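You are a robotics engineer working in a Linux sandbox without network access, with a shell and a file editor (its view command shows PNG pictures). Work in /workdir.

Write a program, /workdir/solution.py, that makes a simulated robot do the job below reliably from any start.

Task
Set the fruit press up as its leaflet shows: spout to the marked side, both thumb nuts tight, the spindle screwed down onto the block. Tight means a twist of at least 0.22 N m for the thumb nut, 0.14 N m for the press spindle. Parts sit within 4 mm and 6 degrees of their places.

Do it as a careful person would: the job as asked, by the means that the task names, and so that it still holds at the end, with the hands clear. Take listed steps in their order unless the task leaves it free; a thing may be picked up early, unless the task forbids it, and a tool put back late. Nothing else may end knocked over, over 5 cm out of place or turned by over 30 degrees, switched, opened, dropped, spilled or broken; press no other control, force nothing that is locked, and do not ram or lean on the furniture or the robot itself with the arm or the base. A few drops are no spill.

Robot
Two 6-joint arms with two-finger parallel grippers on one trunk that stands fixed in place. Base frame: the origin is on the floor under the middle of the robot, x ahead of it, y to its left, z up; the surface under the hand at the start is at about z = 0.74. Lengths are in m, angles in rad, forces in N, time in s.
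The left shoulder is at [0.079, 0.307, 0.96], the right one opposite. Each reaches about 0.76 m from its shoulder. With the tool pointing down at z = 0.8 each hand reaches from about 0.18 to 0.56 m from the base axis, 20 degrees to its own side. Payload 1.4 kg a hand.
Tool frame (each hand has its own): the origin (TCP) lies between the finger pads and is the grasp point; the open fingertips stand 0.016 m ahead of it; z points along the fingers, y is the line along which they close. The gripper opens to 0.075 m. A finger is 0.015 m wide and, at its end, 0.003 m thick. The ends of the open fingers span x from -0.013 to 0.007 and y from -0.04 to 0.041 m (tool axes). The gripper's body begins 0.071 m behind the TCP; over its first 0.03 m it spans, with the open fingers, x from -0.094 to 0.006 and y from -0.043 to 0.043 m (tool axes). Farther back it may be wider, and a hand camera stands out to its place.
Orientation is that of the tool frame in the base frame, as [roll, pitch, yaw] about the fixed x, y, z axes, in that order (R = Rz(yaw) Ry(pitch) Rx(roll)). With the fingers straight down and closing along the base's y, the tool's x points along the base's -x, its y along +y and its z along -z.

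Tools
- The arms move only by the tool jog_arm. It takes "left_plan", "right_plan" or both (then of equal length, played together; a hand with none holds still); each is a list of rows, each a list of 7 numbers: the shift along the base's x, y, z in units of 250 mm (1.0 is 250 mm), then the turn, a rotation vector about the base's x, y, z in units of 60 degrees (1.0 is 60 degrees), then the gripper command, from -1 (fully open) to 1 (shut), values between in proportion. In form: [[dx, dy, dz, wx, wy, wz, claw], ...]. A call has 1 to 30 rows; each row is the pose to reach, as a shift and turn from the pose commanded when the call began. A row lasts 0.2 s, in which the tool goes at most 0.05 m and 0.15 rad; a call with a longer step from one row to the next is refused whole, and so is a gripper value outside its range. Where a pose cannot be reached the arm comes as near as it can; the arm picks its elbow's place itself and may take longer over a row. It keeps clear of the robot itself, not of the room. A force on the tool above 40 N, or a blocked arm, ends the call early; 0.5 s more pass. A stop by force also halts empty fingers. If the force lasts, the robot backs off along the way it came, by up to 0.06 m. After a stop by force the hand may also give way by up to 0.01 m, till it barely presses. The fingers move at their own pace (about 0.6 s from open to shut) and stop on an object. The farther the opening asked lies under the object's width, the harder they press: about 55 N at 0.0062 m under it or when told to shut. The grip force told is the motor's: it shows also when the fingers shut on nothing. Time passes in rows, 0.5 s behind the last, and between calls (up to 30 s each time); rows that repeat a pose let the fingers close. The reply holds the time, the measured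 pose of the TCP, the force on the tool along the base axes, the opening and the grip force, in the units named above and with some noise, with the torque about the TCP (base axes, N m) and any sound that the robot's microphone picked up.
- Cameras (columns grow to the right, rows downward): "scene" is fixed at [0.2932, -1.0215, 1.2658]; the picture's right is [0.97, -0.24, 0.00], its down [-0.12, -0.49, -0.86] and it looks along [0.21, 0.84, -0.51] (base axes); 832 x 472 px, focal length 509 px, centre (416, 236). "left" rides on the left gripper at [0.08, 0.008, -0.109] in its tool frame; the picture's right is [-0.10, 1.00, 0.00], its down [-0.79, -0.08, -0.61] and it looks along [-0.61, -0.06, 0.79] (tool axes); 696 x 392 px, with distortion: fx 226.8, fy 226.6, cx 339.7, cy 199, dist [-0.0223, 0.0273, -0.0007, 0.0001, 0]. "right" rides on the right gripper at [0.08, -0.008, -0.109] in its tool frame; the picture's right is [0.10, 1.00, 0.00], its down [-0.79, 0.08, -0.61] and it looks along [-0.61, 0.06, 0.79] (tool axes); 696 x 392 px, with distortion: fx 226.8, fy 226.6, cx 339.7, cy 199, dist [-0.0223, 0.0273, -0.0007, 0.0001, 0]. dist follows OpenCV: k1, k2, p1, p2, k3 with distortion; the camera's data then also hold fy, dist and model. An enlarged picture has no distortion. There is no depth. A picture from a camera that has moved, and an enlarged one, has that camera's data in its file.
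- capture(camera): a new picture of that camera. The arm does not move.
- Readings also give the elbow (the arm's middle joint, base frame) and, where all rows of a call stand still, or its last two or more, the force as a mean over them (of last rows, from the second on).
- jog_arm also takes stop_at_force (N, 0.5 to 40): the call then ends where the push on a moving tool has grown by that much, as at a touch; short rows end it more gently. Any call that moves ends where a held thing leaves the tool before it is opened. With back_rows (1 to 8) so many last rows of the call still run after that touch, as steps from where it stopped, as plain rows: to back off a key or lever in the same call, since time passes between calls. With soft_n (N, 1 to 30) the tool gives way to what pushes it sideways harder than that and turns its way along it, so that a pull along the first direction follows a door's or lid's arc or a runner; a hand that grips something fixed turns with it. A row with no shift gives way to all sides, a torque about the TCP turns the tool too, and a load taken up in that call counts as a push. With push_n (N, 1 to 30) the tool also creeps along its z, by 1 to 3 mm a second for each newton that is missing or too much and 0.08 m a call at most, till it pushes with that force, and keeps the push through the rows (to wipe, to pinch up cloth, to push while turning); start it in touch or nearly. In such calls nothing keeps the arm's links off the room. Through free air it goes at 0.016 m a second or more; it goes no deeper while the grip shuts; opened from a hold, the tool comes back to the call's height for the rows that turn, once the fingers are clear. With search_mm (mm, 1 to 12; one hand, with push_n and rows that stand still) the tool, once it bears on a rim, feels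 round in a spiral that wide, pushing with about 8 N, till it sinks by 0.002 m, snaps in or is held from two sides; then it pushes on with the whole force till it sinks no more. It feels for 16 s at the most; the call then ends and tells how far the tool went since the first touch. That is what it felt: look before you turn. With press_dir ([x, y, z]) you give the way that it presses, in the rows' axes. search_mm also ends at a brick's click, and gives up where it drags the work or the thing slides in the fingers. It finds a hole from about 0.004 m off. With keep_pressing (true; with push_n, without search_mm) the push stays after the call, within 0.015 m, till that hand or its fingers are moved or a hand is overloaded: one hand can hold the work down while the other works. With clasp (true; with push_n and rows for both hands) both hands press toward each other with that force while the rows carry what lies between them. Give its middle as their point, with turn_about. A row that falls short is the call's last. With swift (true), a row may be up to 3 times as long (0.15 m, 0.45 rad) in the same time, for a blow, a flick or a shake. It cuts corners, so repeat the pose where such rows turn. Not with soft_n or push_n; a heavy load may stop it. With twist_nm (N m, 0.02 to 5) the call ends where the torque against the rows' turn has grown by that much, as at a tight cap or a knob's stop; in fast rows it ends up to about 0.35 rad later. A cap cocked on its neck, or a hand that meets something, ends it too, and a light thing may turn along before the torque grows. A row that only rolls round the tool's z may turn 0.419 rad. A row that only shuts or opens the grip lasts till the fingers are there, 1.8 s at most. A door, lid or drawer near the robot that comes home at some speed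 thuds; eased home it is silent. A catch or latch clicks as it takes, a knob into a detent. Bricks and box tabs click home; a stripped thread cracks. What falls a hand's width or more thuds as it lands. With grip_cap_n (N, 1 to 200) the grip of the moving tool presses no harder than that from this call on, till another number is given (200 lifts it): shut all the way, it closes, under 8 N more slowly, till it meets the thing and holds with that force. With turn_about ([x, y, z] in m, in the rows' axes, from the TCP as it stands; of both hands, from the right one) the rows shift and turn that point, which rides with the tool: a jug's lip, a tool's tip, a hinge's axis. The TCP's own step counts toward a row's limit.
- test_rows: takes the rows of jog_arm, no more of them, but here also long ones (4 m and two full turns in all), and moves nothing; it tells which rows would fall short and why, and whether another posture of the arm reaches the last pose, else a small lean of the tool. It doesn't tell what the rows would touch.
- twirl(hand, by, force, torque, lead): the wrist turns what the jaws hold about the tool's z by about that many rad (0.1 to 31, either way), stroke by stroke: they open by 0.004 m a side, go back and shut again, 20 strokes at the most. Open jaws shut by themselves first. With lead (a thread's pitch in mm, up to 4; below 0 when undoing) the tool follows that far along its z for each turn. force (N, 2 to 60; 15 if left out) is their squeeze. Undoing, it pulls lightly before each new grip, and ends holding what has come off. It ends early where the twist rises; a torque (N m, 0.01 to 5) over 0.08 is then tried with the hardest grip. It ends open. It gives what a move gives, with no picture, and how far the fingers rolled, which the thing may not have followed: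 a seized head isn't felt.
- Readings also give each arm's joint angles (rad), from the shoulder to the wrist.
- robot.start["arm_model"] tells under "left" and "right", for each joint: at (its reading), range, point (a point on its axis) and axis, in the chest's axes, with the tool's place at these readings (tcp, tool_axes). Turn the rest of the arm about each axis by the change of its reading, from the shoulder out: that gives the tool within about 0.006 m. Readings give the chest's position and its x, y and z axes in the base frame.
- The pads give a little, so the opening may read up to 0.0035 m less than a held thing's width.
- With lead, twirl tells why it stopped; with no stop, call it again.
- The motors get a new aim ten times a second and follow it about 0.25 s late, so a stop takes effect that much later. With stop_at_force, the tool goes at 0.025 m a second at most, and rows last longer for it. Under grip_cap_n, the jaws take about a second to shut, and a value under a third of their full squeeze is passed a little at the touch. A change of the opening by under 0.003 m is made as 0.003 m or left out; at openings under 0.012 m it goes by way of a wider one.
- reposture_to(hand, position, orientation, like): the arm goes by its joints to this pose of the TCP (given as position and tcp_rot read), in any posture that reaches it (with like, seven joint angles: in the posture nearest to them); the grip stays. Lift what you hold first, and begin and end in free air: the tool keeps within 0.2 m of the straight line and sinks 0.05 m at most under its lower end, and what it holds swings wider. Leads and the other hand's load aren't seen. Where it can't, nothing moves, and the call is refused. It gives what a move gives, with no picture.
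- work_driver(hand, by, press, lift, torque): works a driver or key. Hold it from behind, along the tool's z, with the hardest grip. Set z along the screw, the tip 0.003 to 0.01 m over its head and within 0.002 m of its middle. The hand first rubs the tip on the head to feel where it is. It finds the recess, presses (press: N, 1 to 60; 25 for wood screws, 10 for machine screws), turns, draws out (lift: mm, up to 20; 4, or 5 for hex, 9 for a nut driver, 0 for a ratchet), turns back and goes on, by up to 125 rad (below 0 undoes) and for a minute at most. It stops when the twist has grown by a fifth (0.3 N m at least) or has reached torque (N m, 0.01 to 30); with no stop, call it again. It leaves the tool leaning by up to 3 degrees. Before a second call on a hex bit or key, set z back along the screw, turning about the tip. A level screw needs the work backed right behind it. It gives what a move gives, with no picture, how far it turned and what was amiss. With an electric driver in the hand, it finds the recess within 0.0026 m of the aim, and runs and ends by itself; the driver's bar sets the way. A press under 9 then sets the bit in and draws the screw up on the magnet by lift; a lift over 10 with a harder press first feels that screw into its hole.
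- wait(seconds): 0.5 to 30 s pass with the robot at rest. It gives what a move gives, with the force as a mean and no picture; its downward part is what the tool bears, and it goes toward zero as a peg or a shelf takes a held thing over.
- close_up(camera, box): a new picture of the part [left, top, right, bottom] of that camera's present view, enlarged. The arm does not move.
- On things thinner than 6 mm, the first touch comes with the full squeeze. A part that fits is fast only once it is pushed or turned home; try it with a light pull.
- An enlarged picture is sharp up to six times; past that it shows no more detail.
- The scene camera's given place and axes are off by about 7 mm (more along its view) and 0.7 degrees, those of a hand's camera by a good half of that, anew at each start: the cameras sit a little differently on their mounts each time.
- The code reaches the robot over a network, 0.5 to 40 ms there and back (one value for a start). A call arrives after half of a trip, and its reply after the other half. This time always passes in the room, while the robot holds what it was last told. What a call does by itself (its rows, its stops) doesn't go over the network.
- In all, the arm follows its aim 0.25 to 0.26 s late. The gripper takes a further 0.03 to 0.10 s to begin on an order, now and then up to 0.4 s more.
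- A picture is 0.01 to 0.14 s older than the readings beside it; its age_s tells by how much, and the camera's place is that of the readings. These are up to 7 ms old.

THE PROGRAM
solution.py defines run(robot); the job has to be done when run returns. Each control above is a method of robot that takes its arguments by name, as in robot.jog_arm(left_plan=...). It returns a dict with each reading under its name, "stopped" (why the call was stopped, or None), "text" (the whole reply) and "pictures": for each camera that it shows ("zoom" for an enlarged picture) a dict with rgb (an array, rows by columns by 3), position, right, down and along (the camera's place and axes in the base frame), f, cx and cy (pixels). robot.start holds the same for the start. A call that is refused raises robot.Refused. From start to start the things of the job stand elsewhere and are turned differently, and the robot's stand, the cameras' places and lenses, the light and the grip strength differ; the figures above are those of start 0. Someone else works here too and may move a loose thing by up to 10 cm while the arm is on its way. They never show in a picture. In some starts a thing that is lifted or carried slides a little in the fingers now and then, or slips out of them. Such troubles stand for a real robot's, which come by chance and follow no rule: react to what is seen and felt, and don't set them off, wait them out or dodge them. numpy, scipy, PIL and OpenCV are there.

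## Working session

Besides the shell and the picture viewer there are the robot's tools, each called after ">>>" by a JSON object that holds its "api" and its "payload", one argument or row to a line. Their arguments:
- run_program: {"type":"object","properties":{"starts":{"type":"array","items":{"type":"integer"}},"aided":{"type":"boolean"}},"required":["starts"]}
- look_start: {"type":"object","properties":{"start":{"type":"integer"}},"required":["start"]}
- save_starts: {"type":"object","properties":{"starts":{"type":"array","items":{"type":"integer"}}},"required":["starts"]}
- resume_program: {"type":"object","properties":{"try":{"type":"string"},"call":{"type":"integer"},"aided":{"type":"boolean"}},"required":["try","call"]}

Start 0 reads:
time_s: 0.0
left_position: [0.2983, 0.4012, 0.966]
left_tcp_rot: [3.132, -0.005, -3.14]
left_contact_force: [-0.6, -0.7, -0.4]
left_moment: [-0.01, -0.01, -0.04]
left_grip_width: 0.075
left_grasp_force: 0.0
left_joint angles: [-0.339, 0.108, 0.0, 1.77, 1.267, 1.581, -0.337]
left_elbow: [0.106, 0.316, 1.2219]
right_position: [0.2814, -0.2761, 0.9691]
right_tcp_rot: [3.136, 0.003, 3.141]
right_contact_force: [-0.1, -0.1, -0.3]
right_moment: [0.01, -0.01, 0.0]
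right_grip_width: 0.075
right_grasp_force: 0.0
right_joint angles: [0.087, -0.023, 0.0, 1.89, 1.271, 1.566, 0.086]
right_elbow: [0.0741, -0.299, 1.2239]
chest position: [0.0001, 0.0001, 0.96]
chest axes: [[1.0, 0.0, 0.0], [0.0, 1.0, 0.0], [0.0, 0.0, 1.0]]
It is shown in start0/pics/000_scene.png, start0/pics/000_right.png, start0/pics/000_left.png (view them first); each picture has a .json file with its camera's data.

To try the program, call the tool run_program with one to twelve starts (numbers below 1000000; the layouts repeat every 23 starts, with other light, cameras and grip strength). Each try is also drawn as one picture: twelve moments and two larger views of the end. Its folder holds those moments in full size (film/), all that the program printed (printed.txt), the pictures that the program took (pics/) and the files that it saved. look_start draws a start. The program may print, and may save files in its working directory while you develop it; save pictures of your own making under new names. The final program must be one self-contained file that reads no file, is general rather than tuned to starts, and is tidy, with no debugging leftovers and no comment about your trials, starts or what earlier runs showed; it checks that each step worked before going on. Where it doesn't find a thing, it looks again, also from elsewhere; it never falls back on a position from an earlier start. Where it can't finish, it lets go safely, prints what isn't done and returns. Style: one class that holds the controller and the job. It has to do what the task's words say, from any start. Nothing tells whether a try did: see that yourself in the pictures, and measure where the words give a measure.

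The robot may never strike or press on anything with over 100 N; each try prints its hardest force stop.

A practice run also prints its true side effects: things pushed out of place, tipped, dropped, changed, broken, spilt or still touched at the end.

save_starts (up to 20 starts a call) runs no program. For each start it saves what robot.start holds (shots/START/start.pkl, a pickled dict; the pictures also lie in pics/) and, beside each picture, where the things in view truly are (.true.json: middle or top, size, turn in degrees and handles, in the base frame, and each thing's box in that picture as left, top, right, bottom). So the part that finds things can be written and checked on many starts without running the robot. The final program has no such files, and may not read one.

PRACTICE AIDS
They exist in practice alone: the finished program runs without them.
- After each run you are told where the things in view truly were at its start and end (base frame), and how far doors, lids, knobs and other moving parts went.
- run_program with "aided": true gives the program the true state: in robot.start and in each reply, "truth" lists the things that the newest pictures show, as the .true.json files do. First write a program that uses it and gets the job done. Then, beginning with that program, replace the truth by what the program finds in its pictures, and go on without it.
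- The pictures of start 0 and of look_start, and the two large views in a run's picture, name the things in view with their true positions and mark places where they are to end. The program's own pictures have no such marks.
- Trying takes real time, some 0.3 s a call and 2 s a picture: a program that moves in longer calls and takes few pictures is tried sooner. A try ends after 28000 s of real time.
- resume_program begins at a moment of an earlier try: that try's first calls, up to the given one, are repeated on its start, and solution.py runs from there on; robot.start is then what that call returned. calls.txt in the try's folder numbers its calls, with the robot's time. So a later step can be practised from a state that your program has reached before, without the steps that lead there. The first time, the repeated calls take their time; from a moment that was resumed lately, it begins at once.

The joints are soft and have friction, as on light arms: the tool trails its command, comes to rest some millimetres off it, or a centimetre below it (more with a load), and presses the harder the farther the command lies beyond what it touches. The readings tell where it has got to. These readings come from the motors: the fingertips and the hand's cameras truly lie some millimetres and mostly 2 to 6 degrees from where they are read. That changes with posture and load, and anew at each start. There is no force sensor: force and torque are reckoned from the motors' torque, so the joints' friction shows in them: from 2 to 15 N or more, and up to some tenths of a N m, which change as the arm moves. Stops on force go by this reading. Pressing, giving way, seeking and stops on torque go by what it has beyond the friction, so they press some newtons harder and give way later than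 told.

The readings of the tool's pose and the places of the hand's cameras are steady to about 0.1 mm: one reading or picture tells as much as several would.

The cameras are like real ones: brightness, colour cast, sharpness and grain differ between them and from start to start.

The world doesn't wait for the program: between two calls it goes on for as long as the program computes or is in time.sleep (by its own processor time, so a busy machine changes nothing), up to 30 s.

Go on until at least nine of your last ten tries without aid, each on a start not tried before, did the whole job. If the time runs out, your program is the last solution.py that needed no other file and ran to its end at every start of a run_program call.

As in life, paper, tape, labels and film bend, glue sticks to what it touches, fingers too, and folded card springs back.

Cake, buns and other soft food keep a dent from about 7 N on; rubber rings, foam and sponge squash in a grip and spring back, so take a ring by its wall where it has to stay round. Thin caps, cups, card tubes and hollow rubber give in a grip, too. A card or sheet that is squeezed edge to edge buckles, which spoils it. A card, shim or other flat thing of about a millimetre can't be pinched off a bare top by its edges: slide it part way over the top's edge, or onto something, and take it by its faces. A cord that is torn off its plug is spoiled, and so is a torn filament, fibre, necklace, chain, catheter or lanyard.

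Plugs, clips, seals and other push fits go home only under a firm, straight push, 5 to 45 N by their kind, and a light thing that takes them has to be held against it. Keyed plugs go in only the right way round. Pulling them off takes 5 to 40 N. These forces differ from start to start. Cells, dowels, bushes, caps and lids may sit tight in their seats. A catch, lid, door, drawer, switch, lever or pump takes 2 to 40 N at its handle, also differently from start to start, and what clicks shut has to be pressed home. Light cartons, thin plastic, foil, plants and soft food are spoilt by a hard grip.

```bash
cd /workdir; ls -laR . | head -50; cat start0/pics/*.json; nproc; free -g; python3 -V
```

```text
.:
total 16
drwxr-xr-x  4 agent agent 4096 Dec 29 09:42 .
drwxr-xr-x 22 root  root  4096 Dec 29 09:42 ..
drwxr-xr-x  2 agent agent 4096 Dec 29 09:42 pics
drwxr-xr-x  3 agent agent 4096 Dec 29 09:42 start0

./pics:
total 8
drwxr-xr-x 2 agent agent 4096 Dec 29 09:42 .
drwxr-xr-x 4 agent agent 4096 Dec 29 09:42 ..

./start0:
total 12
drwxr-xr-x 3 agent agent 4096 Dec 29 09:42 .
drwxr-xr-x 4 agent agent 4096 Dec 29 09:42 ..
drwxr-xr-x 2 agent agent 4096 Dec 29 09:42 pics

./start0/pics:
total 1444
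drwxr-xr-x 2 agent agent   4096 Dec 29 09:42 .
drwxr-xr-x 3 agent agent   4096 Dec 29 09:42 ..
-rw-r--r-- 1 agent agent    278 Jan  1  1970 000_left.json
-rw-r--r-- 1 agent agent 417687 Jan  1  1970 000_left.png
-rw-r--r-- 1 agent agent    277 Jan  1  1970 000_right.json
-rw-r--r-- 1 agent agent 416327 Jan  1  1970 000_right.png
-rw-r--r-- 1 agent agent    198 Jan  1  1970 000_scene.json
-rw-r--r-- 1 agent agent 622237 Jan  1  1970 000_scene.png
{"position": [0.2181, 0.4069, 1.0755], "right": [0.0966, 0.9953, 0.0077], "down": [0.7902, -0.0813, 0.6074], "along": [0.6052, -0.0526, -0.7943], "f": 226.8, "cx": 339.7, "cy": 199.0, "fy": 226.6, "dist": [-0.0223, 0.0273, -0.0007, 0.0001, 0], "model": "radial", "age_s": 0.045}{"position": [0.201, -0.2849, 1.0781], "right": [-0.0977, 0.9953, 0.0035], "down": [0.7847, 0.0749, 0.6154], "along": [0.6121, 0.0628, -0.7882], "f": 226.8, "cx": 339.7, "cy": 199.0, "fy": 226.6, "dist": [-0.0223, 0.0273, -0.0007, 0.0001, 0], "model": "radial", "age_s": 0.013}{"position": [0.2932, -1.0215, 1.2658], "right": [0.9706, -0.2409, 0.0], "down": [-0.122, -0.4916, -0.8622], "along": [0.2077, 0.8368, -0.5065], "f": 509.3, "cx": 416.0, "cy": 236.0, "age_s": 0.029}2
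               total        used        free      shared  buff/cache   available
Mem:               3           0           3           0           0           3
Swap:              0           0           0
Python 3.13.15
```

View /workdir/start0/pics/000_scene.png

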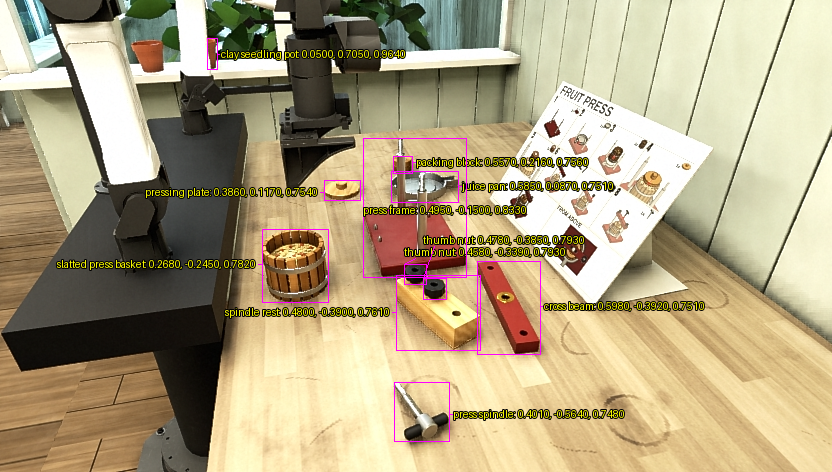

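View /workdir/start0/pics/000_right.png

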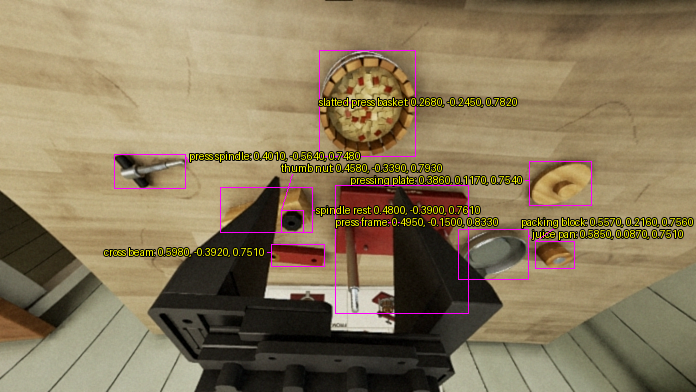

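View /workdir/start0/pics/000_left.png

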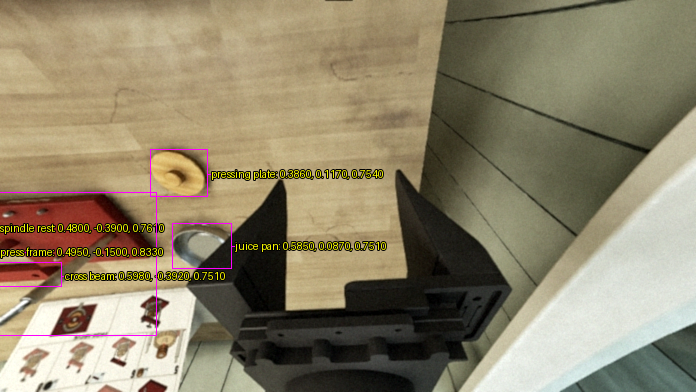

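>>> {"api": "save_starts", "payload": {
  "starts": [0,1,2,3,4,5,6,7,8,9,10,11,12,13,14,15,16,17,18,19]
}}

```text
shots/0: start.pkl, pics/000_scene.true.json, pics/000_right.true.json, pics/000_left.true.json
shots/1: start.pkl, pics/000_scene.true.json, pics/000_right.true.json, pics/000_left.true.json
shots/2: start.pkl, pics/000_scene.true.json, pics/000_right.true.json, pics/000_left.true.json
shots/3: start.pkl, pics/000_scene.true.json, pics/000_right.true.json, pics/000_left.true.json
shots/4: start.pkl, pics/000_scene.true.json, pics/000_right.true.json, pics/000_left.true.json
shots/5: start.pkl, pics/000_scene.true.json, pics/000_right.true.json, pics/000_left.true.json
shots/6: start.pkl, pics/000_scene.true.json, pics/000_right.true.json, pics/000_left.true.json
shots/7: start.pkl, pics/000_scene.true.json, pics/000_right.true.json, pics/000_left.true.json
shots/8: start.pkl, pics/000_scene.true.json, pics/000_right.true.json, pics/000_left.true.json
shots/9: start.pkl, pics/000_scene.true.json, pics/000_right.true.json, pics/000_left.true.json
shots/10: start.pkl, pics/000_scene.true.json, pics/000_right.true.json, pics/000_left.true.json
shots/11: start.pkl, pics/000_scene.true.json, pics/000_right.true.json, pics/000_left.true.json
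shots/12: start.pkl, pics/000_scene.true.json, pics/000_right.true.json, pics/000_left.true.json
shots/13: start.pkl, pics/000_scene.true.json, pics/000_right.true.json, pics/000_left.true.json
shots/14: start.pkl, pics/000_scene.true.json, pics/000_right.true.json, pics/000_left.true.json
shots/15: start.pkl, pics/000_scene.true.json, pics/000_right.true.json, pics/000_left.true.json
shots/16: start.pkl, pics/000_scene.true.json, pics/000_right.true.json, pics/000_left.true.json
shots/17: start.pkl, pics/000_scene.true.json, pics/000_right.true.json, pics/000_left.true.json
shots/18: start.pkl, pics/000_scene.true.json, pics/000_right.true.json, pics/000_left.true.json
shots/19: start.pkl, pics/000_scene.true.json, pics/000_right.true.json, pics/000_left.true.json
```

```bash
cd /workdir; cat > solution.py <<'E'
import numpy as np, pickle
def run(robot):
    print(robot.start.keys())
    print(robot.start['text'])
    print(robot.start['arm_model'])
    print(robot.start.get('truth'))
    print([m for m in dir(robot) if not m.startswith('_')])
    r=robot.close_up(camera='scene', box=[490,70,720,310])
    print(r['text']); print({k:(v if k!='rgb' else v.shape) for k,v in r['pictures']['zoom'].items()})
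    r=robot.close_up(camera='scene', box=[490,70,630,200])
    r=robot.close_up(camera='scene', box=[580,100,720,220])
    r=robot.close_up(camera='scene', box=[490,180,640,310])
    r=robot.close_up(camera='scene', box=[340,130,480,290])
    r=robot.close_up(camera='scene', box=[380,250,550,360])
    r=robot.close_up(camera='scene', box=[380,370,470,450])
    r=robot.close_up(camera='scene', box=[250,170,370,310])
E
```

```text
(no output)
```

>>> {"api": "run_program", "payload": {
  "starts": [0],
  "aided": true
}}

```text
start 0: the program ran to its end; ended at 0 s after 8 calls; force stops 0; side effects: none; picture: runs/002_start0/film.png
truly, at the start (base frame, m): juice pan middle [0.585, 0.087, 0.751], turned 95.0 degrees; slatted press basket middle [0.268, -0.245, 0.782], turned 64.0 degrees; pressing plate middle [0.386, 0.117, 0.754], turned 71.0 degrees; packing block middle [0.557, 0.216, 0.756], turned -173.0 degrees; cross beam middle [0.598, -0.392, 0.751], turned 86.0 degrees; thumb nut middle [0.458, -0.339, 0.793], turned -67.0 degrees; thumb nut middle [0.478, -0.385, 0.793], turned -67.0 degrees; press spindle middle [0.401, -0.564, 0.748], turned 15.0 degrees; spindle rest middle [0.48, -0.39, 0.761], turned -67.0 degrees; press frame middle [0.495, -0.15, 0.833], turned -90.0 degrees; clay seedling pot middle [0.05, 0.705, 0.964], turned 0.0 degrees
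truly, at the end (base frame, m): juice pan middle [0.585, 0.087, 0.751], turned 95.0 degrees; slatted press basket middle [0.268, -0.245, 0.782], turned 64.0 degrees; pressing plate middle [0.386, 0.117, 0.754], turned 71.0 degrees; packing block middle [0.557, 0.216, 0.756], turned -173.0 degrees; cross beam middle [0.598, -0.392, 0.751], turned 86.0 degrees; thumb nut middle [0.458, -0.339, 0.793], turned -67.0 degrees; thumb nut middle [0.478, -0.385, 0.793], turned -67.0 degrees; press spindle middle [0.401, -0.564, 0.748], turned 15.0 degrees; spindle rest middle [0.48, -0.39, 0.761], turned -67.0 degrees; press frame middle [0.495, -0.15, 0.833], turned -90.0 degrees; clay seedling pot middle [0.05, 0.705, 0.964], turned 0.0 degrees
[0.03491, 3.10669], [-2.05949, 2.05949]], 'point': [[0.06, -0.3, -0.0409], [0.0799, -0.2982, 0.0], [0.0799, -0.2982, 0.0], [0.0738, -0.2988, 0.2639], [0.3247, -0.277, 0.2496], [0.3643, -0.2736, 0.1758], [0.3251, -0.2768, 0.1403]], 'axis': [[0.0, 0.0, 1.0], [-0.0865, 0.9963, 0.0], [0.0, 0.0, 0.0], [-0.0865, 0.9963, 0.0], [-0.0865, 0.9963, 0.0], [-0.9962, -0.0865, -0.0036], [0.0031, 0.0053, -1.0]], 'slides': [False, False, False, False, False, False, False], 'tcp': [0.2815, -0.2761, 0.0092], 'tool_axes': [[-1.0, -0.0007, -0.0031], [-0.0007, 1.0, 0.0053], [0.0031, 0.0053, -1.0]]}}
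[{'name': 'juice pan', 'centre': [0.585, 0.087, 0.751], 'size': [0.132, 0.164, 0.022], 'yaw': 95.0, 'tilt': 0, 'foot_top_z': [0.74, 0.762]}, {'name': 'slatted press basket', 'centre': [0.268, -0.245, 0.782], 'size': [0.105, 0.102, 0.085], 'yaw': 64.0, 'tilt': 0, 'foot_top_z': [0.74, 0.825]}, {'name': 'pressing plate', 'centre': [0.386, 0.117, 0.754], 'size': [0.084, 0.082, 0.028], 'yaw': 71.0, 'tilt': 0, 'foot_top_z': [0.74, 0.768]}, {'name': 'packing block', 'centre': [0.557, 0.216, 0.756], 'size': [0.048, 0.047, 0.032], 'yaw': -173.0, 'tilt': 0, 'foot_top_z': [0.74, 0.772]}, {'name': 'cross beam', 'centre': [0.598, -0.392, 0.751], 'size': [0.216, 0.036, 0.022], 'yaw': 86.0, 'tilt': 0, 'foot_top_z': [0.74, 0.762]}, {'name': 'thumb nut', 'centre': [0.458, -0.339, 0.793], 'size': [0.034, 0.034, 0.022], 'yaw': -67.0, 'tilt': 0, 'foot_top_z': [0.782, 0.804]}, {'name': 'thumb nut', 'centre': [0.478, -0.385, 0.793], 'size': [0.034, 0.034, 0.022], 'yaw': -67.0, 'tilt': 0, 'foot_top_z': [0.782, 0.804]}, {'name': 'press spindle', 'centre': [0.401, -0.564, 0.748], 'size': [0.058, 0.021, 0.096], 'yaw': 15.0, 'tilt': 85, 'foot_top_z': [0.734, 0.763]}, {'name': 'spindle rest', 'centre': [0.48, -0.39, 0.761], 'size': [0.15, 0.05, 0.042], 'yaw': -67.0, 'tilt': 0, 'foot_top_z': [0.74, 0.782]}, {'name': 'press frame', 'centre': [0.495, -0.15, 0.833], 'size': [0.224, 0.16, 0.187], 'yaw': -90.0, 'tilt': 0, 'foot_top_z': [0.74, 0.927]}, {'name': 'clay seedling pot', 'centre': [0.05, 0.705, 0.964], 'size': [0.084, 0.084, 0.078], 'yaw': 0.0, 'tilt': 0, 'foot_top_z': [0.925, 1.003]}]
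['Refused', 'start']
1.97 times; it has an f, cx and cy of its own
{'position': array([ 0.2932, -1.0215,  1.2658]), 'right': array([ 0.9706, -0.2409,  0.    ]), 'down': array([-0.122 , -0.4916, -0.8622]), 'along': array([ 0.2077,  0.8368, -0.5065]), 'f': 1001.7, 'cx': 44.3, 'cy': 326.5, 'age_s': 0.036, 'rgb': (472, 832, 3)}
```

```bash
cd /workdir; ls -R runs/002_start0; cat runs/002_start0/printed.txt | head -c 6000; cat runs/002_start0/calls.txt; cat shots/0/pics/000_scene.true.json
```

```text
runs/002_start0:
calls.txt
film
film.png
pics
printed.txt
solution.py

runs/002_start0/film:
00_0s.png
01_0s.png
02_0s.png
03_0s.png
04_0s.png
05_0s.png
06_0s.png
07_0s.png
08_0s.png
09_0s.png
10_0s.png
11_0s.png

runs/002_start0/pics:
000_left.json
000_left.png
000_right.json
000_right.png
000_scene.json
000_scene.png
001_zoom.json
001_zoom.png
002_zoom.json
002_zoom.png
003_zoom.json
003_zoom.png
004_zoom.json
004_zoom.png
005_zoom.json
005_zoom.png
006_zoom.json
006_zoom.png
007_zoom.json
007_zoom.png
008_zoom.json
008_zoom.png
dict_keys(['stopped', 'text', 'time_s', 'left_position', 'left_tcp_rot', 'left_contact_force', 'left_moment', 'left_grip_width', 'left_grasp_force', 'left_joint angles', 'left_elbow', 'right_position', 'right_tcp_rot', 'right_contact_force', 'right_moment', 'right_grip_width', 'right_grasp_force', 'right_joint angles', 'right_elbow', 'chest position', 'chest axes', 'truth', 'pictures', 'arm_model'])
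time_s: 0.0
left_position: [0.2983, 0.4012, 0.966]
left_tcp_rot: [3.132, -0.005, -3.14]
left_contact_force: [-0.6, -0.7, -0.4]
left_moment: [-0.01, -0.01, -0.04]
left_grip_width: 0.075
left_grasp_force: 0.0
left_joint angles: [-0.339, 0.108, 0.0, 1.77, 1.267, 1.581, -0.337]
left_elbow: [0.106, 0.316, 1.2219]
right_position: [0.2814, -0.2761, 0.9691]
right_tcp_rot: [3.136, 0.003, 3.141]
right_contact_force: [-0.1, -0.1, -0.3]
right_moment: [0.01, -0.01, 0.0]
right_grip_width: 0.075
right_grasp_force: 0.0
right_joint angles: [0.087, -0.023, 0.0, 1.89, 1.271, 1.566, 0.086]
right_elbow: [0.0741, -0.299, 1.2239]
chest position: [0.0001, 0.0001, 0.96]
chest axes: [[1.0, 0.0, 0.0], [0.0, 1.0, 0.0], [0.0, 0.0, 1.0]]
{'left': {'at': [-0.3379, 0.10769, 0.0, 1.76889, 1.26711, 1.58162, -0.3365], 'range': [[-2.58309, 3.01942], [-1.53589, 2.05949], [0.0, 0.0], [0.03491, 3.05433], [-1.53589, 1.53589], [0.03491, 3.10669], [-2.05949, 2.05949]], 'point': [[0.06, 0.3, -0.0409], [0.0789, 0.3066, 0.0], [0.0789, 0.3066, 0.0], [0.1057, 0.316, 0.2625], [0.3431, 0.3995, 0.2459], [0.3802, 0.4125, 0.1718], [0.3428, 0.3998, 0.1366]], 'axis': [[0.0, 0.0, -1.0], [-0.3315, 0.9435, 0.0], [0.0, 0.0, 0.0], [-0.3315, 0.9435, 0.0], [-0.3315, 0.9435, 0.0], [0.9435, 0.3315, -0.0022], [0.0056, -0.0095, 0.9999]], 'slides': [False, False, False, False, False, False, False], 'tcp': [0.298, 0.401, 0.0059], 'tool_axes': [[-1.0, -0.0014, 0.0056], [-0.0013, 1.0, 0.0096], [-0.0056, 0.0095, -0.9999]]}, 'right': {'at': [0.08657, -0.02321, 0.0, 1.89089, 1.27043, 1.56573, 0.08587], 'range': [[-2.58309, 3.01942], [-1.53589, 2.05949], [0.0, 0.0], [0.03491, 3.05433], [-1.53589, 1.53589], [0.03491, 3.10669], [-2.05949, 2.05949]], 'point': [[0.06, -0.3, -0.0409], [0.0799, -0.2982, 0.0], [0.0799, -0.2982, 0.0], [0.0738, -0.2988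, 0.2639], [0.3247, -0.277, 0.2496], [0.3643, -0.2736, 0.1758], [0.3251, -0.2768, 0.1403]], 'axis': [[0.0, 0.0, 1.0], [-0.0865, 0.9963, 0.0], [0.0, 0.0, 0.0], [-0.0865, 0.9963, 0.0], [-0.0865, 0.9963, 0.0], [-0.9962, -0.0865, -0.0036], [0.0031, 0.0053, -1.0]], 'slides': [False, False, False, False, False, False, False], 'tcp': [0.2815, -0.2761, 0.0092], 'tool_axes': [[-1.0, -0.0007, -0.0031], [-0.0007, 1.0, 0.0053], [0.0031, 0.0053, -1.0]]}}
[{'name': 'juice pan', 'centre': [0.585, 0.087, 0.751], 'size': [0.132, 0.164, 0.022], 'yaw': 95.0, 'tilt': 0, 'foot_top_z': [0.74, 0.762]}, {'name': 'slatted press basket', 'centre': [0.268, -0.245, 0.782], 'size': [0.105, 0.102, 0.085], 'yaw': 64.0, 'tilt': 0, 'foot_top_z': [0.74, 0.825]}, {'name': 'pressing plate', 'centre': [0.386, 0.117, 0.754], 'size': [0.084, 0.082, 0.028], 'yaw': 71.0, 'tilt': 0, 'foot_top_z': [0.74, 0.768]}, {'name': 'packing block', 'centre': [0.557, 0.216, 0.756], 'size': [0.048, 0.047, 0.032], 'yaw': -173.0, 'tilt': 0, 'foot_top_z': [0.74, 0.772]}, {'name': 'cross beam', 'centre': [0.598, -0.392, 0.751], 'size': [0.216, 0.036, 0.022], 'yaw': 86.0, 'tilt': 0, 'foot_top_z': [0.74, 0.762]}, {'name': 'thumb nut', 'centre': [0.458, -0.339, 0.793], 'size': [0.034, 0.034, 0.022], 'yaw': -67.0, 'tilt': 0, 'foot_top_z': [0.782, 0.804]}, {'name': 'thumb nut', 'centre': [0.478, -0.385, 0.793], 'size': [0.034, 0.034, 0.022], 'yaw': -67.0, 'tilt': 0, 'foot_top_z': [0.782, 0.804]}, {'name': 'press spindle', 'centre': [0.401, -0.564, 0.748], 'size': [0.058, 0.021, 0.096], 'yaw': 15.0, 'tilt': 85, 'foot_top_z': [0.734, 0.763]}, {'name': 'spindle rest', 'centre': [0.48, -0.39, 0.761], 'size': [0.15, 0.05, 0.042], 'yaw': -67.0, 'tilt': 0, 'foot_top_z': [0.74, 0.782]}, {'name': 'press frame', 'centre': [0.495, -0.15, 0.833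], 'size': [0.224, 0.16, 0.187], 'yaw': -90.0, 'tilt': 0, 'foot_top_z': [0.74, 0.927]}, {'name': 'clay seedling pot', 'centre': [0.05, 0.705, 0.964], 'size': [0.084, 0.084, 0.078], 'yaw': 0.0, 'tilt': 0, 'foot_top_z': [0.925, 1.003]}]
['Refused', 'start']
1.97 times; it has an f, cx and cy of its own
{'position': array([ 0.2932, -1.0215,  1.2658]), 'right': array([ 0.9706, -0.2409,  0.    ]), 'down': array([-0.122 , -0.4916, -0.8622]), 'along': array([ 0.2077,  0.8368, -0.5065]), 'f': 1001.7, 'cx': 44.3, 'cy': 326.5, 'age_s': 0.036, 'rgb': (472, 832, 3)}
1 0.0 s close_up
2 0.1 s close_up
3 0.1 s close_up
4 0.1 s close_up
5 0.1 s close_up
6 0.1 s close_up
7 0.2 s close_up
8 0.2 s close_up
{"time_s": 0.0, "things": [{"name": "juice pan", "centre": [0.585, 0.087, 0.751], "size": [0.132, 0.164, 0.022], "yaw": 95.0, "tilt": 0, "foot_top_z": [0.74, 0.762], "box": [391, 171, 458, 202]}, {"name": "slatted press basket", "centre": [0.268, -0.245, 0.782], "size": [0.105, 0.102, 0.085], "yaw": 64.0, "tilt": 0, "foot_top_z": [0.74, 0.825], "box": [262, 229, 328, 302]}, {"name": "pressing plate", "centre": [0.386, 0.117, 0.754], "size": [0.084, 0.082, 0.028], "yaw": 71.0, "tilt": 0, "foot_top_z": [0.74, 0.768], "box": [324, 180, 360, 200]}, {"name": "packing block", "centre": [0.557, 0.216, 0.756], "size": [0.048, 0.047, 0.032], "yaw": -173.0, "tilt": 0, "foot_top_z": [0.74, 0.772], "box": [393, 156, 412, 173]}, {"name": "cross beam", "centre": [0.598, -0.392, 0.751], "size": [0.216, 0.036, 0.022], "yaw": 86.0, "tilt": 0, "foot_top_z": [0.74, 0.762], "box": [477, 261, 540, 354]}, {"name": "thumb nut", "centre": [0.458, -0.339, 0.793], "size": [0.034, 0.034, 0.022], "yaw": -67.0, "tilt": 0, "foot_top_z": [0.782, 0.804], "box": [404, 264, 426, 284]}, {"name": "thumb nut", "centre": [0.478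, -0.385, 0.793], "size": [0.034, 0.034, 0.022], "yaw": -67.0, "tilt": 0, "foot_top_z": [0.782, 0.804], "box": [423, 278, 446, 299]}, {"name": "press spindle", "centre": [0.401, -0.564, 0.748], "size": [0.058, 0.021, 0.096], "yaw": 15.0, "tilt": 85, "foot_top_z": [0.734, 0.763], "box": [394, 382, 449, 441]}, {"name": "spindle rest", "centre": [0.48, -0.39, 0.761], "size": [0.15, 0.05, 0.042], "yaw": -67.0, "tilt": 0, "foot_top_z": [0.74, 0.782], "box": [396, 275, 480, 350]}, {"name": "press frame", "centre": [0.495, -0.15, 0.833], "size": [0.224, 0.16, 0.187], "yaw": -90.0, "tilt": 0, "foot_top_z": [0.74, 0.927], "box": [363, 138, 466, 277]}, {"name": "clay seedling pot", "centre": [0.05, 0.705, 0.964], "size": [0.084, 0.084, 0.078], "yaw": 0.0, "tilt": 0, "foot_top_z": [0.925, 1.003], "box": [207, 38, 217, 69]}]}
```

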